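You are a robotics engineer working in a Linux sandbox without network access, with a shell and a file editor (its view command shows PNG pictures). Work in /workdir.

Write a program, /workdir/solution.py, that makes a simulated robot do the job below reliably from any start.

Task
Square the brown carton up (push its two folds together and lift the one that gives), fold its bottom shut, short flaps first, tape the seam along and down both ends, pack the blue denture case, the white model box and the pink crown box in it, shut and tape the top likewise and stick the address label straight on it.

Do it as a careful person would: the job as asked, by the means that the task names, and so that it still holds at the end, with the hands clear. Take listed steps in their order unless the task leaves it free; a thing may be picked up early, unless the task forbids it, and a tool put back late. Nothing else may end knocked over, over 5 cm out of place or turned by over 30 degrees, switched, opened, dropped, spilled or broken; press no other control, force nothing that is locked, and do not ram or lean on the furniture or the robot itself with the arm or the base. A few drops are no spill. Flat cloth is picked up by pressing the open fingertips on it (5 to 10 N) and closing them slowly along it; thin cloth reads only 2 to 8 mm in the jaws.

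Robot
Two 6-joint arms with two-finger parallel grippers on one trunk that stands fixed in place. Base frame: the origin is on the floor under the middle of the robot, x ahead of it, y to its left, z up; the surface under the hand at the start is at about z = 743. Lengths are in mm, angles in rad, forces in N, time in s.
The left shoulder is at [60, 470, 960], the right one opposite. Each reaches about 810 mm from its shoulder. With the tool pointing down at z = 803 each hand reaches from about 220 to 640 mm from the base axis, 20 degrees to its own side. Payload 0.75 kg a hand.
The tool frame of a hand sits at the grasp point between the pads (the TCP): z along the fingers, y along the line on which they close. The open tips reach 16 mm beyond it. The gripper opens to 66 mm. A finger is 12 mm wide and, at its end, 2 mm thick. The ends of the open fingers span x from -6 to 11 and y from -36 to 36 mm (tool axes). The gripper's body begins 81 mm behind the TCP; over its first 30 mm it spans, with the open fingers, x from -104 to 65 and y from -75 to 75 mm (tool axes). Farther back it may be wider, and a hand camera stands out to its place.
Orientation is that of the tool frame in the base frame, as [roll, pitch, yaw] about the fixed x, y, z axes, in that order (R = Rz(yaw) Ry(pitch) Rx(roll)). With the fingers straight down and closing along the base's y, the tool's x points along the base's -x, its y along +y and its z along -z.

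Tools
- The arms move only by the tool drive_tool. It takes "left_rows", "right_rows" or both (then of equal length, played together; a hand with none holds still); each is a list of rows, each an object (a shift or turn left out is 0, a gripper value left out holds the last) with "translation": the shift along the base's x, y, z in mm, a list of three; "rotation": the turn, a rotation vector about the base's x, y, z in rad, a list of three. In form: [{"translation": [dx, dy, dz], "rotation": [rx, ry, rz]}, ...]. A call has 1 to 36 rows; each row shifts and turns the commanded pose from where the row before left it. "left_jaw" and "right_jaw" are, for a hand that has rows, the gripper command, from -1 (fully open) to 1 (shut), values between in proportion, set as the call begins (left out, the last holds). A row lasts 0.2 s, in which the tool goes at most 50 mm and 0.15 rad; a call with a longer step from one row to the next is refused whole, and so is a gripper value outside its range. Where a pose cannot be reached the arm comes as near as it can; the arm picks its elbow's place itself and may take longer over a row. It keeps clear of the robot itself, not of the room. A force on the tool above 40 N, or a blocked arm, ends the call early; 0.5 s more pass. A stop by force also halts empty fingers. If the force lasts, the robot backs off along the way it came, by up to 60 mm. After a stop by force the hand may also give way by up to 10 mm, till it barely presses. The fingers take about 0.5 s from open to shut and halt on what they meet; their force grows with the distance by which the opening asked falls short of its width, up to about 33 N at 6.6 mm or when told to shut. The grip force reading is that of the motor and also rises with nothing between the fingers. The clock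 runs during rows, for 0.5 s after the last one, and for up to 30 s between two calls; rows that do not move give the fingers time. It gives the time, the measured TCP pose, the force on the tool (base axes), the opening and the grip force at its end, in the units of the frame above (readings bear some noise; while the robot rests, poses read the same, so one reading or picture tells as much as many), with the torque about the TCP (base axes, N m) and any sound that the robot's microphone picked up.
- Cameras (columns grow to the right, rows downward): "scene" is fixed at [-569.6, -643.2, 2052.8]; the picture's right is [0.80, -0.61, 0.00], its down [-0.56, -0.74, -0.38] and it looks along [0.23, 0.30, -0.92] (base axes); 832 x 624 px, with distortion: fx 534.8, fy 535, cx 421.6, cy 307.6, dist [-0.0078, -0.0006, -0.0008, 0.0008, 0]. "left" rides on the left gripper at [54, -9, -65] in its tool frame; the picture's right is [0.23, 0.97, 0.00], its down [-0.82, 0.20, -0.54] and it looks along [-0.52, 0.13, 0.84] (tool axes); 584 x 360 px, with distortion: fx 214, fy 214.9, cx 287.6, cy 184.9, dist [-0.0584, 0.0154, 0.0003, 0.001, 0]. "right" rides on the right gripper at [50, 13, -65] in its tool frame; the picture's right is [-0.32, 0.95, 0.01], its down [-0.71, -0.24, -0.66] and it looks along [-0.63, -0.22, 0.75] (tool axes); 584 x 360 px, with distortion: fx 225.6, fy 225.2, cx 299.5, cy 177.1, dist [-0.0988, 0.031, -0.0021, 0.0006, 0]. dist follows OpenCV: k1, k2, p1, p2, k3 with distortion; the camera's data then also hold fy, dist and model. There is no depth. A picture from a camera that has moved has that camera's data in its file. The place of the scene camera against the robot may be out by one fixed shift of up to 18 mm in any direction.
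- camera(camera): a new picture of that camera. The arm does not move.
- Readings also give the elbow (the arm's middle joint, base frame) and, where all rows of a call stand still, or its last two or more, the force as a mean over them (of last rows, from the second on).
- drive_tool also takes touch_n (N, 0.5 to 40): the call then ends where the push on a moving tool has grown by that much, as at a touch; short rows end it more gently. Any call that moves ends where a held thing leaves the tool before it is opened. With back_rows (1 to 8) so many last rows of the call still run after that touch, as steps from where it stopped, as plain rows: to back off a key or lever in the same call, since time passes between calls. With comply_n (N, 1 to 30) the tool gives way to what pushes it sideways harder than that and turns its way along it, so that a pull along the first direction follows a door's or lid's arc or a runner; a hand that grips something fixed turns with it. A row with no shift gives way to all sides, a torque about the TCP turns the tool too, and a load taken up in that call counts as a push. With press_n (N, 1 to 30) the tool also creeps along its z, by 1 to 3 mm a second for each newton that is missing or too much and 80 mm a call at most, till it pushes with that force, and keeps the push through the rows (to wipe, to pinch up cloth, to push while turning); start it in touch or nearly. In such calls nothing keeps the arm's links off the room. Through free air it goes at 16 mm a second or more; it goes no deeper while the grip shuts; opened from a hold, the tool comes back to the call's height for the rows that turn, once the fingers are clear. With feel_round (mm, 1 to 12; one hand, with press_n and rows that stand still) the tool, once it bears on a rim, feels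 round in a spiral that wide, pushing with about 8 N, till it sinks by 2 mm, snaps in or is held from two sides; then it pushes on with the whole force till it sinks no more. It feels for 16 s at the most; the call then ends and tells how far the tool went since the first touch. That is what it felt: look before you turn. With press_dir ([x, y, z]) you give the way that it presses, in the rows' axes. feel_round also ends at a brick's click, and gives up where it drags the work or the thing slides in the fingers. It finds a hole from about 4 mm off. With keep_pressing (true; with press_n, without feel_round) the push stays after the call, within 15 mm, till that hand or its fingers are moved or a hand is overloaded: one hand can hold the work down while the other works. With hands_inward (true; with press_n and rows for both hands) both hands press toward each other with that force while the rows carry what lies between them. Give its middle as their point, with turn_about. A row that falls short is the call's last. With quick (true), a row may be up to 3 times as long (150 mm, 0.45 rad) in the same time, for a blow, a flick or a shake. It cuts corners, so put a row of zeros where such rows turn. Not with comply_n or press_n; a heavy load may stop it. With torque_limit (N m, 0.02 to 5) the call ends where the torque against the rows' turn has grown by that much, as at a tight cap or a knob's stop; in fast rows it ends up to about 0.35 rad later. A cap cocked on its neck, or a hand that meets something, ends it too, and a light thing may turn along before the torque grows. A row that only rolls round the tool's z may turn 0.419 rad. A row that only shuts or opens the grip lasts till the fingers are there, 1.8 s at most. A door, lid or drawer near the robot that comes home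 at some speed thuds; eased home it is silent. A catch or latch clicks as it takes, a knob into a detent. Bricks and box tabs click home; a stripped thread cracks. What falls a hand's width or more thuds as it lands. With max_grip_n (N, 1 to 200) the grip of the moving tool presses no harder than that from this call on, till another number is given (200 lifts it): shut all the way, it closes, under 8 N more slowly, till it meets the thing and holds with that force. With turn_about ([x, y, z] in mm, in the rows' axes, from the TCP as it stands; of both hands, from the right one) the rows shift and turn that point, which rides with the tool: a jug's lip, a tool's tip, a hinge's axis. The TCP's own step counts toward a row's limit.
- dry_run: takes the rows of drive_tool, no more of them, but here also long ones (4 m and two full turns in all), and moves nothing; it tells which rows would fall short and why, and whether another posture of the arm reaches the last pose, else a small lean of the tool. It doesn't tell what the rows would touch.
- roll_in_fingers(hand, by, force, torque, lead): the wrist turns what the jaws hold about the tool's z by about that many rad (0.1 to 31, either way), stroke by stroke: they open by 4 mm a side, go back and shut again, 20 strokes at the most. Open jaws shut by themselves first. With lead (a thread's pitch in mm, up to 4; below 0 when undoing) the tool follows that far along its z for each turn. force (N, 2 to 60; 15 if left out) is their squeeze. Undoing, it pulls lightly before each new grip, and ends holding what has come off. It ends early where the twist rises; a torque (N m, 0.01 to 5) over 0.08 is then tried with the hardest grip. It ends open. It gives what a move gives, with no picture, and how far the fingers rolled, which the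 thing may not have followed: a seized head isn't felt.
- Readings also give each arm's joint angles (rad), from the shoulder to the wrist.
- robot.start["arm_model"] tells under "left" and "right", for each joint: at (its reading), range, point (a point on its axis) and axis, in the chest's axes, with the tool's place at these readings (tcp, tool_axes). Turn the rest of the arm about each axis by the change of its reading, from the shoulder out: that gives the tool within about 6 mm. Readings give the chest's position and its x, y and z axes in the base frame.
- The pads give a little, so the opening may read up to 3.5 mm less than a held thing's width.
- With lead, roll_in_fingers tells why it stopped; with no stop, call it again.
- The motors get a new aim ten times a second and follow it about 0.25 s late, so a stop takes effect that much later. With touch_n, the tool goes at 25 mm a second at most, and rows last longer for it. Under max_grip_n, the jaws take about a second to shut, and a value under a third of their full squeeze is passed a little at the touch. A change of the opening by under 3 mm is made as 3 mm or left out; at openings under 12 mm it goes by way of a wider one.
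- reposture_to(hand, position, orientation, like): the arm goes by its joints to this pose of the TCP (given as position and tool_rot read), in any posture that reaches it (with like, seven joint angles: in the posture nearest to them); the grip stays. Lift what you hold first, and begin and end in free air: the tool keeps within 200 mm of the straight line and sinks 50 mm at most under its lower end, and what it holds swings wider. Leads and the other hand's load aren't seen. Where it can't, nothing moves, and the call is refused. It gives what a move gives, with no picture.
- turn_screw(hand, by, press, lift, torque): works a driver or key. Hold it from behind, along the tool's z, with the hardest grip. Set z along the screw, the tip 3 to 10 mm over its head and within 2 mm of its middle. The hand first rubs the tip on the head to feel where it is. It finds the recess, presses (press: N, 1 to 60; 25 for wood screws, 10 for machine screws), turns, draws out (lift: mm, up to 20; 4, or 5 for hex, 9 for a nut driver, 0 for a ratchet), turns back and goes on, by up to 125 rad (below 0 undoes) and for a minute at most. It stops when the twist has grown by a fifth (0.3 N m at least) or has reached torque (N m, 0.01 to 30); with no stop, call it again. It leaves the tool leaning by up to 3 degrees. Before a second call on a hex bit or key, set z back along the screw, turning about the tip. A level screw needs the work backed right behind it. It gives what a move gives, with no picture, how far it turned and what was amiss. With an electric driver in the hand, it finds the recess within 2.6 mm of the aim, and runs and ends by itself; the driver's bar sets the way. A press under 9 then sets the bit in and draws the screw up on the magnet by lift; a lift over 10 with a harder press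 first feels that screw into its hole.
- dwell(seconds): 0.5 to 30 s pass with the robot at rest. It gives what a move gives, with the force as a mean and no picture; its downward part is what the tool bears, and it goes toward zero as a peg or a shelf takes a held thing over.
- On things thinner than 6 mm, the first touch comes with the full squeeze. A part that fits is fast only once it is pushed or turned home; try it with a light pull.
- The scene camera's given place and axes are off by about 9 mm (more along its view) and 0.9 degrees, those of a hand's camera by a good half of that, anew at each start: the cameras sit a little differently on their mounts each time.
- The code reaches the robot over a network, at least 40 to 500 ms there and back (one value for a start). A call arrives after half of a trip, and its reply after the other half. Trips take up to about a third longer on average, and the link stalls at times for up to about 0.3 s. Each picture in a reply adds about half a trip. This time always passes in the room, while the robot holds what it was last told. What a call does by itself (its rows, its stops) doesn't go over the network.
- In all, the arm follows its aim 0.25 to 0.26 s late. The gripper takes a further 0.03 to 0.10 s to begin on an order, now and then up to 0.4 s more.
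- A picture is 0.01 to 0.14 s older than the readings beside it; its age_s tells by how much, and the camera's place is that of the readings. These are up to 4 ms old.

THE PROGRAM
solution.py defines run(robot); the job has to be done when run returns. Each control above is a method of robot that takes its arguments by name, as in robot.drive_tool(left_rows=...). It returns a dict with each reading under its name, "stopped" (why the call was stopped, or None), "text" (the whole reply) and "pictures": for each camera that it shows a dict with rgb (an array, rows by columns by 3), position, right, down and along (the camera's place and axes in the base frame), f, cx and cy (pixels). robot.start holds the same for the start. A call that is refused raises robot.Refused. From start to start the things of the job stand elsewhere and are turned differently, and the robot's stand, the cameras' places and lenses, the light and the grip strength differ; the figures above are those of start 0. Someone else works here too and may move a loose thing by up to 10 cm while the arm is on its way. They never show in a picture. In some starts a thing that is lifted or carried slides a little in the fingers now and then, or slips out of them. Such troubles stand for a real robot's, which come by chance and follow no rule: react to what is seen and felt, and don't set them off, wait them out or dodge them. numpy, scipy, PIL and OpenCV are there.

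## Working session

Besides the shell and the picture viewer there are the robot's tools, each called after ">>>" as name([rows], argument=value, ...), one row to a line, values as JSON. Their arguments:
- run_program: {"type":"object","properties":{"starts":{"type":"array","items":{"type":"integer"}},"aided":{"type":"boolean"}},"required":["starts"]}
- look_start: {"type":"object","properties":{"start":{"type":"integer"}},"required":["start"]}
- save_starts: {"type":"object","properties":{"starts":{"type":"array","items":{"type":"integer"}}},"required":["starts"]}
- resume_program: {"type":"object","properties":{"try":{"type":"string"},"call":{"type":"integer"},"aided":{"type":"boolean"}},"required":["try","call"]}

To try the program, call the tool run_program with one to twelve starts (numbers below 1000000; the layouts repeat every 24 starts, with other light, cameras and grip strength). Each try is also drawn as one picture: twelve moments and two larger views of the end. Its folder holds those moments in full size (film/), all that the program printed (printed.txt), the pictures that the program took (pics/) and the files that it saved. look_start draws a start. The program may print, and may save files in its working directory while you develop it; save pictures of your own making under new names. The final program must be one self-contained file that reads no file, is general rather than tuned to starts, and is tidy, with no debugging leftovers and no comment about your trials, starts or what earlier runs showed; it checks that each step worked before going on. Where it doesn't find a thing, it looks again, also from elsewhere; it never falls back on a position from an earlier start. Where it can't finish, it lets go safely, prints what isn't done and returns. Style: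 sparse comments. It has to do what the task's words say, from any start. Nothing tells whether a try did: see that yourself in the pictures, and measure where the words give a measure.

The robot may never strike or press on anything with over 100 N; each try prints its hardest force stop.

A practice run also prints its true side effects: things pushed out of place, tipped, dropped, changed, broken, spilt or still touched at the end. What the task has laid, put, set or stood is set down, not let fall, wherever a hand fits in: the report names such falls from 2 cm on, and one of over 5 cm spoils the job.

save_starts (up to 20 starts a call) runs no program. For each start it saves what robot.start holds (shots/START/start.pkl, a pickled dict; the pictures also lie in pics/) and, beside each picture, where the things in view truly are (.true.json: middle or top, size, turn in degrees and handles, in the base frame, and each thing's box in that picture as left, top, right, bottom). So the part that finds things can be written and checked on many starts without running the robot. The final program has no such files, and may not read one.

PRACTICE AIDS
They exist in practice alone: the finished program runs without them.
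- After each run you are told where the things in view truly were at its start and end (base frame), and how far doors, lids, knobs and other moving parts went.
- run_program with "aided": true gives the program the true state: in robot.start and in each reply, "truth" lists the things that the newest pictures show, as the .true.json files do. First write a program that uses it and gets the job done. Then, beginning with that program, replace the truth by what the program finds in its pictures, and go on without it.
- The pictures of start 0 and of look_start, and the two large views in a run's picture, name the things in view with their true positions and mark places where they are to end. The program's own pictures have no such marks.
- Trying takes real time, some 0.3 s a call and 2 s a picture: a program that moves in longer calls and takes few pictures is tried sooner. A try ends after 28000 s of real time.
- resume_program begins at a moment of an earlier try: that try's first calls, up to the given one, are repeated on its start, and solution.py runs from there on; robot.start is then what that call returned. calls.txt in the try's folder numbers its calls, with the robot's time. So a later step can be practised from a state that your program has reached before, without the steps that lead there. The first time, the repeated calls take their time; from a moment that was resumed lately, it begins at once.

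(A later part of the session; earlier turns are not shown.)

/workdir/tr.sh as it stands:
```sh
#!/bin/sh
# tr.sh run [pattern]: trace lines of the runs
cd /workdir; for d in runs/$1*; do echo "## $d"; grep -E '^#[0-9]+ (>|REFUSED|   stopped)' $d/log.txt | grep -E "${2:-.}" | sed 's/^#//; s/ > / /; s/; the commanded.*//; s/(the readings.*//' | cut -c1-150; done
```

>>> run_program(starts=[4,6,8,11], aided=true)

```text
start 4: the program ran to its end; ended at 802 s after 368 calls; force stops 1, the hardest at 40 N; side effects: wj gun is still touched; picture: runs/072_start4/film.png
truly, at the start (base frame, mm): blue denture case middle [521.0, 254.0, 760.0], turned -46.0 degrees; brown carton inside top [452.0, -52.0, 815.0], turned -86.0 degrees; white model box middle [466.0, 149.0, 764.0], turned 103.0 degrees; pink crown box middle [558.0, 80.0, 754.0], turned -131.0 degrees; address label middle [661.0, 187.0, 817.0], turned -86.0 degrees; brown carton front bottom flap middle [410.0, -55.0, 743.0], turned to 0.0 degrees (shut 90.0, open 0.0); brown carton back bottom flap middle [420.0, -194.0, 752.0], turned to 0.0 degrees (shut 90.0, open 0.0); brown carton left bottom flap middle [412.0, -25.0, 750.0], turned to 0.0 degrees (shut 90.0, open 0.0); brown carton right bottom flap middle [426.0, -224.0, 746.0], turned to -0.0 degrees (shut 90.0, open 0.0); brown carton left wall middle [490.0, -19.0, 750.0], turned to 2.0 degrees (shut 90.0, open 0.0); brown carton back wall middle [501.0, -189.0, 752.0], turned to 178.0 degrees (shut 90.0, open 0.0); brown carton right wall middle [503.0, -219.0, 746.0], turned to 2.0 degrees (shut 90.0, open 0.0); brown carton left top flap middle [567.0, -14.0, 750.0], turned to 0.0 degrees (shut 90.0, open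 0.0); new pink lower denture middle [516.0, 360.0, 752.0], turned -41.0 degrees; brown carton front top flap middle [573.0, -44.0, 743.0], turned to 0.0 degrees (shut 90.0, open 0.0); brown carton back top flap middle [582.0, -184.0, 752.0], turned to 0.0 degrees (shut 90.0, open 0.0)
truly, at the end (base frame, mm): brown carton middle [403.0, -94.0, 858.0], turned -60.0 degrees; address label middle [661.0, 187.0, 817.0], turned -86.0 degrees; red tape gun middle [480.0, -396.0, 1107.0], turned 176.0 degrees; brown carton front bottom flap middle [404.0, -94.0, 939.0], turned to 1.4 degrees (shut 90.0, open 0.0); brown carton left bottom flap middle [431.0, 2.0, 914.0], turned to 65.8 degrees (shut 90.0, open 0.0); brown carton back bottom flap middle [525.0, -24.0, 939.0], turned to 5.0 degrees (shut 90.0, open 0.0); brown carton right bottom flap middle [502.0, -122.0, 921.0], turned to 54.0 degrees (shut 90.0, open 0.0); brown carton back wall middle [528.0, -22.0, 858.0], turned to 89.9 degrees (shut 90.0, open 0.0); brown carton front top flap middle [403.0, -94.0, 777.0], turned to 0.0 degrees (shut 90.0, open 0.0); brown carton right wall middle [516.0, -146.0, 858.0], turned to 90.1 degrees (shut 90.0, open 0.0)
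truly, parts that move: brown carton front bottom flap turns from 90 (shut) to 0 (open) degrees: 0 at the start, -2.8 to 14.1 on the way, 1.4 at the end; brown carton back bottom flap turns from 90 (shut) to 0 (open) degrees: 0 at the start, -2 to 18.7 on the way, 5 at the end; brown carton left bottom flap turns from 90 (shut) to 0 (open) degrees: 0 at the start, 0 to 110.4 on the way, 65.8 at the end; brown carton right bottom flap turns from 90 (shut) to 0 (open) degrees: -0 at the start, -0 to 80 on the way, 54 at the end; brown carton left wall turns from 90 (shut) to 0 (open) degrees: 2 at the start, 2 to 135 on the way, 90.1 at the end; brown carton back wall turns from 90 (shut) to 0 (open) degrees: 178 at the start, 45 to 178 on the way, 89.9 at the end; brown carton right wall turns from 90 (shut) to 0 (open) degrees: 2 at the start, 2 to 135 on the way, 90.1 at the end; brown carton left top flap turns from 90 (shut) to 0 (open) degrees: 0 at the start, 0 to 0 on the way, -0 at the end
368 FAILED tape the right arm was held up on its way ['tape:1629', 'lay_gun:1505', 'station:1032', 'reach:490', 'go:481']

start 6: the program ran to its end; ended at 169 s after 81 calls; force stops 0; side effects: none; picture: runs/072_start6/film.png
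truly, at the start (base frame, mm): brown carton middle [317.0, -238.0, 742.0], turned -106.0 degrees; blue denture case middle [317.0, -43.0, 761.0], turned 133.0 degrees; brown carton inside top [279.0, -227.0, 814.0], turned -106.0 degrees; white model box middle [461.0, -47.0, 762.0], turned -129.0 degrees; pink crown box middle [449.0, 49.0, 752.0], turned -76.0 degrees; address label middle [586.0, -42.0, 816.0], turned -101.0 degrees; brown carton back top flap middle [356.0, -395.0, 751.0], turned to 0.0 degrees (shut 90.0, open 0.0); brown carton front top flap middle [395.0, -261.0, 742.0], turned to 0.0 degrees (shut 90.0, open 0.0); brown carton left top flap middle [400.0, -231.0, 748.0], turned to 0.0 degrees (shut 90.0, open 0.0); red tape gun middle [430.0, -560.0, 769.0], turned -1.0 degrees; brown carton back wall middle [278.0, -372.0, 751.0], turned to 178.0 degrees (shut 90.0, open 0.0); brown carton left wall middle [325.0, -209.0, 748.0], turned to 2.0 degrees (shut 90.0, open 0.0); carton leaflet middle [754.0, -383.0, 873.0], turned -99.0 degrees; brown carton back bottom flap middle [200.0, -350.0, 751.0], turned to 0.0 degrees (shut 90.0, open 0.0); brown carton front bottom flap middle [239.0, -215.0, 742.0], turned to 0.0 degrees (shut 90.0, open 0.0); brown carton left bottom flap middle [251.0, -187.0, 748.0], turned to 0.0 degrees (shut 90.0, open 0.0)
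truly, at the end (base frame, mm): brown carton middle [317.0, -238.0, 742.0], turned -106.0 degrees; blue denture case middle [317.0, -43.0, 761.0], turned 133.0 degrees; brown carton inside top [279.0, -227.0, 814.0], turned -106.0 degrees; white model box middle [461.0, -47.0, 762.0], turned -129.0 degrees; pink crown box middle [449.0, 49.0, 752.0], turned -76.0 degrees; address label middle [586.0, -42.0, 816.0], turned -101.0 degrees; brown carton left bottom flap middle [251.0, -187.0, 748.0], turned to 0.0 degrees (shut 90.0, open 0.0); brown carton front bottom flap middle [239.0, -215.0, 742.0], turned to 0.0 degrees (shut 90.0, open 0.0); brown carton left wall middle [325.0, -209.0, 748.0], turned to 2.0 degrees (shut 90.0, open 0.0); brown carton back wall middle [278.0, -372.0, 751.0], turned to 178.0 degrees (shut 90.0, open 0.0); brown carton back bottom flap middle [200.0, -350.0, 751.0], turned to 0.0 degrees (shut 90.0, open 0.0); brown carton left top flap middle [400.0, -231.0, 748.0], turned to 0.0 degrees (shut 90.0, open 0.0); brown carton right top flap middle [344.0, -423.0, 745.0], turned to -0.0 degrees (shut 90.0, open 0.0); brown carton back top flap middle [356.0, -395.0, 751.0], turned to 0.0 degrees (shut 90.0, open 0.0); brown carton front top flap middle [395.0, -261.0, 742.0], turned to 0.0 degrees (shut 90.0, open 0.0); blue felt cone middle [242.0, -608.0, 756.0], turned 81.0 degrees
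truly, parts that move: brown carton back top flap turns from 90 (shut) to 0 (open) degrees: 0 at the start, 0 to 0 on the way, 0 at the end; brown carton front top flap turns from 90 (shut) to 0 (open) degrees: 0 at the start, 0 to 0 on the way, 0 at the end; brown carton left top flap turns from 90 (shut) to 0 (open) degrees: 0 at the start, 0 to 0 on the way, 0 at the end; brown carton back wall turns from 90 (shut) to 0 (open) degrees: 178 at the start, 178 to 178 on the way, 178 at the end; brown carton left wall turns from 90 (shut) to 0 (open) degrees: 2 at the start, 2 to 2 on the way, 2 at the end; brown carton back bottom flap turns from 90 (shut) to 0 (open) degrees: 0 at the start, 0 to 0 on the way, 0 at the end; brown carton front bottom flap turns from 90 (shut) to 0 (open) degrees: 0 at the start, 0 to 0 on the way, 0 at the end; brown carton left bottom flap turns from 90 (shut) to 0 (open) degrees: 0 at the start, 0 to 0 on the way, 0 at the end
81 FAILED square the carton is not to be seen ['square:1258', 'locate_carton:1138', 'locate:1122']

start 8: the program ran to its end; ended at 767 s after 337 calls; force stops 0; side effects: none; picture: runs/072_start8/film.png
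truly, at the start (base frame, mm): brown carton middle [405.0, -24.0, 736.0], turned -99.0 degrees; blue denture case middle [485.0, 178.0, 755.0], turned 63.0 degrees; brown carton inside top [366.0, -18.0, 808.0], turned -99.0 degrees; white model box middle [387.0, 190.0, 758.0], turned 83.0 degrees; pink crown box middle [571.0, -89.0, 747.0], turned -140.0 degrees; address label middle [641.0, 130.0, 810.0], turned -93.0 degrees; brown carton back bottom flap middle [303.0, -149.0, 745.0], turned to 0.0 degrees (shut 90.0, open 0.0); brown carton back wall middle [383.0, -162.0, 745.0], turned to 178.0 degrees (shut 90.0, open 0.0); brown carton right bottom flap middle [302.0, -180.0, 739.0], turned to -0.0 degrees (shut 90.0, open 0.0); brown carton front bottom flap middle [324.0, -11.0, 736.0], turned to 0.0 degrees (shut 90.0, open 0.0); brown carton left bottom flap middle [333.0, 18.0, 743.0], turned to 0.0 degrees (shut 90.0, open 0.0); brown carton left wall middle [409.0, 6.0, 743.0], turned to 2.0 degrees (shut 90.0, open 0.0); brown carton back top flap middle [464.0, -174.0, 745.0], turned to 0.0 degrees (shut 90.0, open 0.0); brown carton front top flap middle [485.0, -36.0, 736.0], turned to 0.0 degrees (shut 90.0, open 0.0); brown carton left top flap middle [486.0, -6.0, 743.0], turned to 0.0 degrees (shut 90.0, open 0.0); new pink lower denture middle [558.0, 366.0, 744.0], turned -153.0 degrees
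truly, at the end (base frame, mm): brown carton middle [332.0, -124.0, 851.0], turned -71.0 degrees; blue denture case middle [485.0, 178.0, 755.0], turned 63.0 degrees; brown carton inside top [400.0, -100.0, 891.0], turned -71.0 degrees; white model box middle [387.0, 190.0, 758.0], turned 83.0 degrees; pink crown box middle [571.0, -89.0, 747.0], turned -140.0 degrees; address label middle [641.0, 130.0, 810.0], turned -93.0 degrees; brown carton right bottom flap middle [422.0, -163.0, 893.0], turned to 90.0 degrees (shut 90.0, open 0.0); brown carton left bottom flap middle [378.0, -38.0, 893.0], turned to 90.0 degrees (shut 90.0, open 0.0); brown carton left wall middle [366.0, -4.0, 851.0], turned to 89.8 degrees (shut 90.0, open 0.0); brown carton right wall middle [434.0, -196.0, 851.0], turned to 89.8 degrees (shut 90.0, open 0.0); brown carton front bottom flap middle [366.0, -112.0, 896.0], turned to 90.3 degrees (shut 90.0, open 0.0); brown carton back bottom flap middle [434.0, -88.0, 896.0], turned to 90.3 degrees (shut 90.0, open 0.0); red tape gun middle [404.0, -348.0, 763.0], turned 22.0 degrees; brown carton left top flap middle [366.0, -4.0, 774.0], turned to 0.0 degrees (shut 90.0, open 0.0); brown carton back wall middle [468.0, -76.0, 851.0], turned to 90.2 degrees (shut 90.0, open 0.0); brown carton right top flap middle [434.0, -196.0, 774.0], turned to -0.0 degrees (shut 90.0, open 0.0)
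truly, parts that move: brown carton back bottom flap turns from 90 (shut) to 0 (open) degrees: 0 at the start, -0.4 to 90.3 on the way, 90.3 at the end; brown carton back wall turns from 90 (shut) to 0 (open) degrees: 178 at the start, 45 to 178 on the way, 90.2 at the end; brown carton right bottom flap turns from 90 (shut) to 0 (open) degrees: -0 at the start, -0 to 90 on the way, 90 at the end; brown carton front bottom flap turns from 90 (shut) to 0 (open) degrees: 0 at the start, 0 to 90.3 on the way, 90.3 at the end; brown carton left bottom flap turns from 90 (shut) to 0 (open) degrees: 0 at the start, 0 to 90 on the way, 90 at the end; brown carton left wall turns from 90 (shut) to 0 (open) degrees: 2 at the start, 2 to 135 on the way, 89.8 at the end; brown carton back top flap turns from 90 (shut) to 0 (open) degrees: 0 at the start, -0.8 to 2.7 on the way, 1.3 at the end; brown carton front top flap turns from 90 (shut) to 0 (open) degrees: 0 at the start, -0.8 to 1.6 on the way, 0.4 at the end

start 11: the program ran to its end; ended at 499 s after 234 calls; force stops 0; side effects: none; picture: runs/072_start11/film.png
truly, at the start (base frame, mm): brown carton middle [361.0, -178.0, 747.0], turned -36.0 degrees; blue denture case middle [324.0, 50.0, 764.0], turned -115.0 degrees; brown carton inside top [338.0, -210.0, 819.0], turned -36.0 degrees; white model box middle [457.0, -37.0, 766.0], turned -96.0 degrees; pink crown box middle [394.0, 22.0, 757.0], turned -102.0 degrees; address label middle [596.0, -44.0, 820.0], turned -100.0 degrees; brown carton left bottom flap middle [291.0, -223.0, 753.0], turned to 0.0 degrees (shut 90.0, open 0.0); brown carton front bottom flap middle [313.0, -244.0, 747.0], turned to 0.0 degrees (shut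 90.0, open 0.0); brown carton left wall middle [337.0, -161.0, 753.0], turned to 2.0 degrees (shut 90.0, open 0.0); brown carton back bottom flap middle [426.0, -326.0, 756.0], turned to 0.0 degrees (shut 90.0, open 0.0); brown carton back wall middle [474.0, -260.0, 756.0], turned to 178.0 degrees (shut 90.0, open 0.0); brown carton right bottom flap middle [453.0, -341.0, 749.0], turned to -0.0 degrees (shut 90.0, open 0.0); brown carton left top flap middle [382.0, -98.0, 753.0], turned to 0.0 degrees (shut 90.0, open 0.0); brown carton front top flap middle [409.0, -112.0, 747.0], turned to 0.0 degrees (shut 90.0, open 0.0); brown carton back top flap middle [522.0, -195.0, 756.0], turned to 0.0 degrees (shut 90.0, open 0.0); new pink lower denture middle [456.0, 187.0, 755.0], turned -84.0 degrees
truly, at the end (base frame, mm): blue denture case middle [313.0, 69.0, 764.0], turned -129.0 degrees; brown carton inside top [254.0, -153.0, 819.0], turned -66.0 degrees; white model box middle [457.0, -37.0, 766.0], turned -96.0 degrees; pink crown box middle [394.0, 22.0, 757.0], turned -102.0 degrees; address label middle [596.0, -44.0, 820.0], turned -100.0 degrees; brown carton left wall middle [278.0, -109.0, 753.0], turned to 2.0 degrees (shut 90.0, open 0.0); brown carton left top flap middle [348.0, -77.0, 753.0], turned to 0.0 degrees (shut 90.0, open 0.0); brown carton back bottom flap middle [274.0, -297.0, 756.0], turned to 0.0 degrees (shut 90.0, open 0.0); brown carton left bottom flap middle [207.0, -141.0, 753.0], turned to 0.0 degrees (shut 90.0, open 0.0); brown carton right bottom flap middle [290.0, -323.0, 749.0], turned to 0.0 degrees (shut 90.0, open 0.0); brown carton front top flap middle [364.0, -103.0, 747.0], turned to 0.0 degrees (shut 90.0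, open 0.0); brown carton front bottom flap middle [216.0, -170.0, 747.0], turned to 0.0 degrees (shut 90.0, open 0.0); brown carton back wall middle [348.0, -264.0, 756.0], turned to 178.0 degrees (shut 90.0, open 0.0); brown carton right wall middle [361.0, -291.0, 749.0], turned to 2.0 degrees (shut 90.0, open 0.0); brown carton back top flap middle [422.0, -230.0, 756.0], turned to 0.0 degrees (shut 90.0, open 0.0); red tape gun middle [350.0, -521.0, 774.0], turned 1.0 degrees
truly, parts that move: brown carton left bottom flap turns from 90 (shut) to 0 (open) degrees: 0 at the start, 0 to 0 on the way, 0 at the end; brown carton front bottom flap turns from 90 (shut) to 0 (open) degrees: 0 at the start, 0 to 0 on the way, 0 at the end; brown carton left wall turns from 90 (shut) to 0 (open) degrees: 2 at the start, 2 to 2 on the way, 2 at the end; brown carton back bottom flap turns from 90 (shut) to 0 (open) degrees: 0 at the start, 0 to 0 on the way, 0 at the end; brown carton back wall turns from 90 (shut) to 0 (open) degrees: 178 at the start, 178 to 178 on the way, 178 at the end; brown carton right bottom flap turns from 90 (shut) to 0 (open) degrees: -0 at the start, -0 to -0 on the way, 0 at the end; brown carton left top flap turns from 90 (shut) to 0 (open) degrees: 0 at the start, 0 to 0 on the way, 0 at the end; brown carton front top flap turns from 90 (shut) to 0 (open) degrees: 0 at the start, 0 to 0 on the way, 0 at the end
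234 FAILED square the folds do not give ['square:1264']
```

```bash
cd /workdir; ./tr.sh 072 | sed 's/ t90//; s/ h \[.*//; s/see carton/c/'
```

```text
## runs/072_start11
62 == survey cpu 17
69 c 417 -220 747 -36 88 0 0 0 0 0.61 C=[361, -178, 747] y-36 t0 lw=2
81 c 364 -215 747 -59 88 0 0 0 0 0.57 lw=2
97 unfold failed 36 -48.5 None
105 c 343 -190 747 -56 88 0 0 0 0 0.61 lw=2
119 unfold failed 36 -47.7 None
127 c 330 -173 747 -56 88 0 0 0 0 0.56 lw=2
139 c 318 -202 747 -66 88 0 0 0 0 0.52 lw=2
155 unfold failed 36 -39.0 None
163 c 318 -201 747 -66 88 0 0 0 0 0.53 lw=2
178 unfold failed 36 -40.0 None
186 c 318 -201 747 -66 88 0 0 0 0 0.51 lw=2
202 unfold failed 36 -39.0 None
210 c 318 -201 746 -66 88 0 0 0 0 0.50 lw=2
226 unfold failed 36 -39.5 None
234 c 317 -201 746 -66 88 0 0 0 0 0.53 lw=2
234 FAILED square the folds do not give ['square:1264']
## runs/072_start4
62 see address 657 186 820 4 0.47 [([661.0, 187.0, 817.0], -86.0)]
62 == survey cpu 17
70 c 497 -119 743 -86 88 0 0 0 0 0.38 C=[492, -49, 743] y-86 t0 lw=2
75 c 495 -119 743 -87 88 0 0 0 0 0.47 C=[492, -49, 743] y-86 t0 lw=2
87 c 420 -125 743 -84 88 0 0 0 0 0.40 C=[412, -55, 743] y-84 t0 lw=2
92 c 418 -125 743 -84 88 0 0 0 0 0.46 C=[412, -55, 743] y-84 t0 lw=2
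127 c 424 -191 743 -84 -6 0 0 0 0 0.42 C=[424, -163, 743] y-84 t0 lw=81
127 == square cpu 22
127 turn to [ 440. -100.] -76 9
153 c 437 -100 744 -77 -1 1 -0 0 1 0.51 C=[369, -117, 858] y-75 lw=88
153 == stand_on_top cpu 24
172 c 438 -103 745 -79 0 40 41 -3 1 0.46 C=[371, -118, 858] y-75 lb=38 lw=86 rb=39
172 == fold_short_flaps cpu 26
188    stopped in row 5 (left hand): the held thing left the tool
197    stopped in row 3 (left hand): the held thing left the tool
208 c 432 -82 744 -74 -1 50 58 4 5 0.52 C=[368, -103, 858] y-71 kb=4 lb=46 lw=89 rb=55
208 == start_long_flaps cpu 27
216    stopped in row 4 (left hand): the arm was blocked (hand on something outside)
217    stopped in row 12 (left hand): the arm was blocked (hand on something outside)
218    stopped in row 15 (right hand): the force on the tool passed its limit at 40 N 
225 c 472 -50 744 -60 -1 52 55 -2 6 0.45 C=[408, -85, 858] y-62 kb=4 lb=47 lw=89 rb=55
225 == crease_long_flaps cpu 29
229 see tape 582 -359 773 21 0.57 [([548.0, -381.0, 771.0], 20.0)]
248 held [ -2.   1.   6. 129.   0.   1.] 0.59 true swing 130 pry 0
257 held [ -3.   1.   5. 130.  -0.   1.] 0.56 true swing 131 pry -0
266 held [ -3.   1.   5. 131.  -0.   1.] 0.58 true swing 132 pry -1
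275 held [ -4.   2.   4. 131.   0.   1.] 0.55 true swing 132 pry -1
284 held [ -3.   1.   4. 131.  -0.   1.] 0.55 true swing 132 pry 0
293 held [ -3.   2.   4. 131.   0.   1.] 0.58 true swing 132 pry -1
300 c 468 -54 743 -62 1 47 58 1 4 0.77 C=[408, -85, 858] y-62 kb=4 lb=47 lw=89 rb=55
323 held [ -1.   0.   4. 132.  -0.   1.] 0.57 true swing 132 pry -1
332 held [ -0.  -1.   5. 132.   0.   1.] 0.61 true swing 133 pry -1
341 held [ -1.  -2.   7. 132.   0.   0.] 0.59 true swing 133 pry -0
350 held [ -3.   0.  10. 145.   1.  -1.] 0.61 true swing 147 pry -0
357 c 462 -60 743 -59 1 47 57 1 5 0.76 C=[403, -94, 858] y-60 kb=5 lb=65 lw=90 rb=54
364 held [ -3.  -0.   6. 147.   1.  -1.] 0.64 true swing 148 pry -0
367    stopped in row 22 (right hand): the arm was blocked
368    stopped in row 26 (right hand): the arm was blocked
368 FAILED tape the right arm was held up on its way ['tape:1629', 'lay_gun:1505', 'station:1032', 'reach:490', 'go:481']
## runs/072_start6
62 == survey cpu 17
71 c 305 -311 736 -106 88 0 0 0 0 0.24 C=[317, -238, 742] y-106 t0 lw=2
76 c 305 -314 735 -108 88 0 0 0 0 0.30 C=[317, -238, 742] y-106 t0 lw=2
81 c 304 -312 736 -106 88 0 0 0 0 0.25 C=[317, -238, 742] y-106 t0 lw=2
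81 FAILED square the carton is not to be seen ['square:1258', 'locate_carton:1138', 'locate:1122']
## runs/072_start8
62 == survey cpu 20
70 c 388 -92 734 -99 88 0 0 0 0 0.52 C=[405, -24, 736] y-99 t0 lw=2
82 c 341 -82 734 -93 88 0 0 0 0 0.47 lw=2
94 c 334 -81 734 -94 88 0 0 0 0 0.44 lw=2
126 c 326 -129 735 -94 9 0 0 0 0 0.55 C=[334, -117, 736] y-94 t0 lw=80
126 == square cpu 25
126 turn to [400. -80.] -76 10
153 c 392 -83 735 -65 9 0 2 -0 1 0.56 C=[328, -102, 851] y-65 lw=80
153 == stand_on_top cpu 28
173 c 398 -94 735 -63 6 39 40 -2 1 0.50 C=[338, -128, 851] y-63 lb=36 lw=87 rb=39
173 == fold_short_flaps cpu 30
208 c 397 -97 735 -68 1 81 92 37 24 0.56 C=[336, -126, 851] y-68 fb=39 kb=22 lb=84 lw=90 rb=86
208 == start_long_flaps cpu 31
228 c 395 -99 735 -71 1 83 88 44 43 0.56 C=[332, -124, 851] y-71 fb=46 kb=41 lb=86 lw=90 rb=86
228 == crease_long_flaps cpu 33
232 see tape 435 -321 765 21 0.51 [([410.0, -346.0, 763.0], 19.0)]
251 held [ -5.   4.   1. 137.   0.   0.] 0.55 true swing 136 pry 1
258 c 396 -100 735 -71 1 83 88 46 42 0.71 C=[332, -124, 851] y-71 fb=46 kb=41 lb=86 lw=90 rb=86
268 stick (22, 12, -30) 1 0
272 stick (114, -20, -82) 1 0
282 held [ -5.   4.   0. 136.  -2.  -0.] 0.56 true swing 136 pry -3
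289 c 395 -99 735 -70 1 82 90 87 89 0.59 C=[332, -123, 851] y-71 fb=90 kb=90 lb=90 lw=89 rb=90
297 stick (-114, -43, -4) 1 0
301 stick (-88, 12, -28) 1 0
311 held [-10.   3.   1. 136.   0.  -0.] 0.56 true swing 136 pry 0
326 see tape 431 -324 761 22 0.67 [([404.0, -348.0, 763.0], 22.0)]
331 c 394 -99 735 -71 1 89 88 36 70 0.49 C=[332, -124, 851] y-71 fb=90 kb=90 lb=90 lw=89 rb=90
337 bare []
337 == tape cpu 41
```

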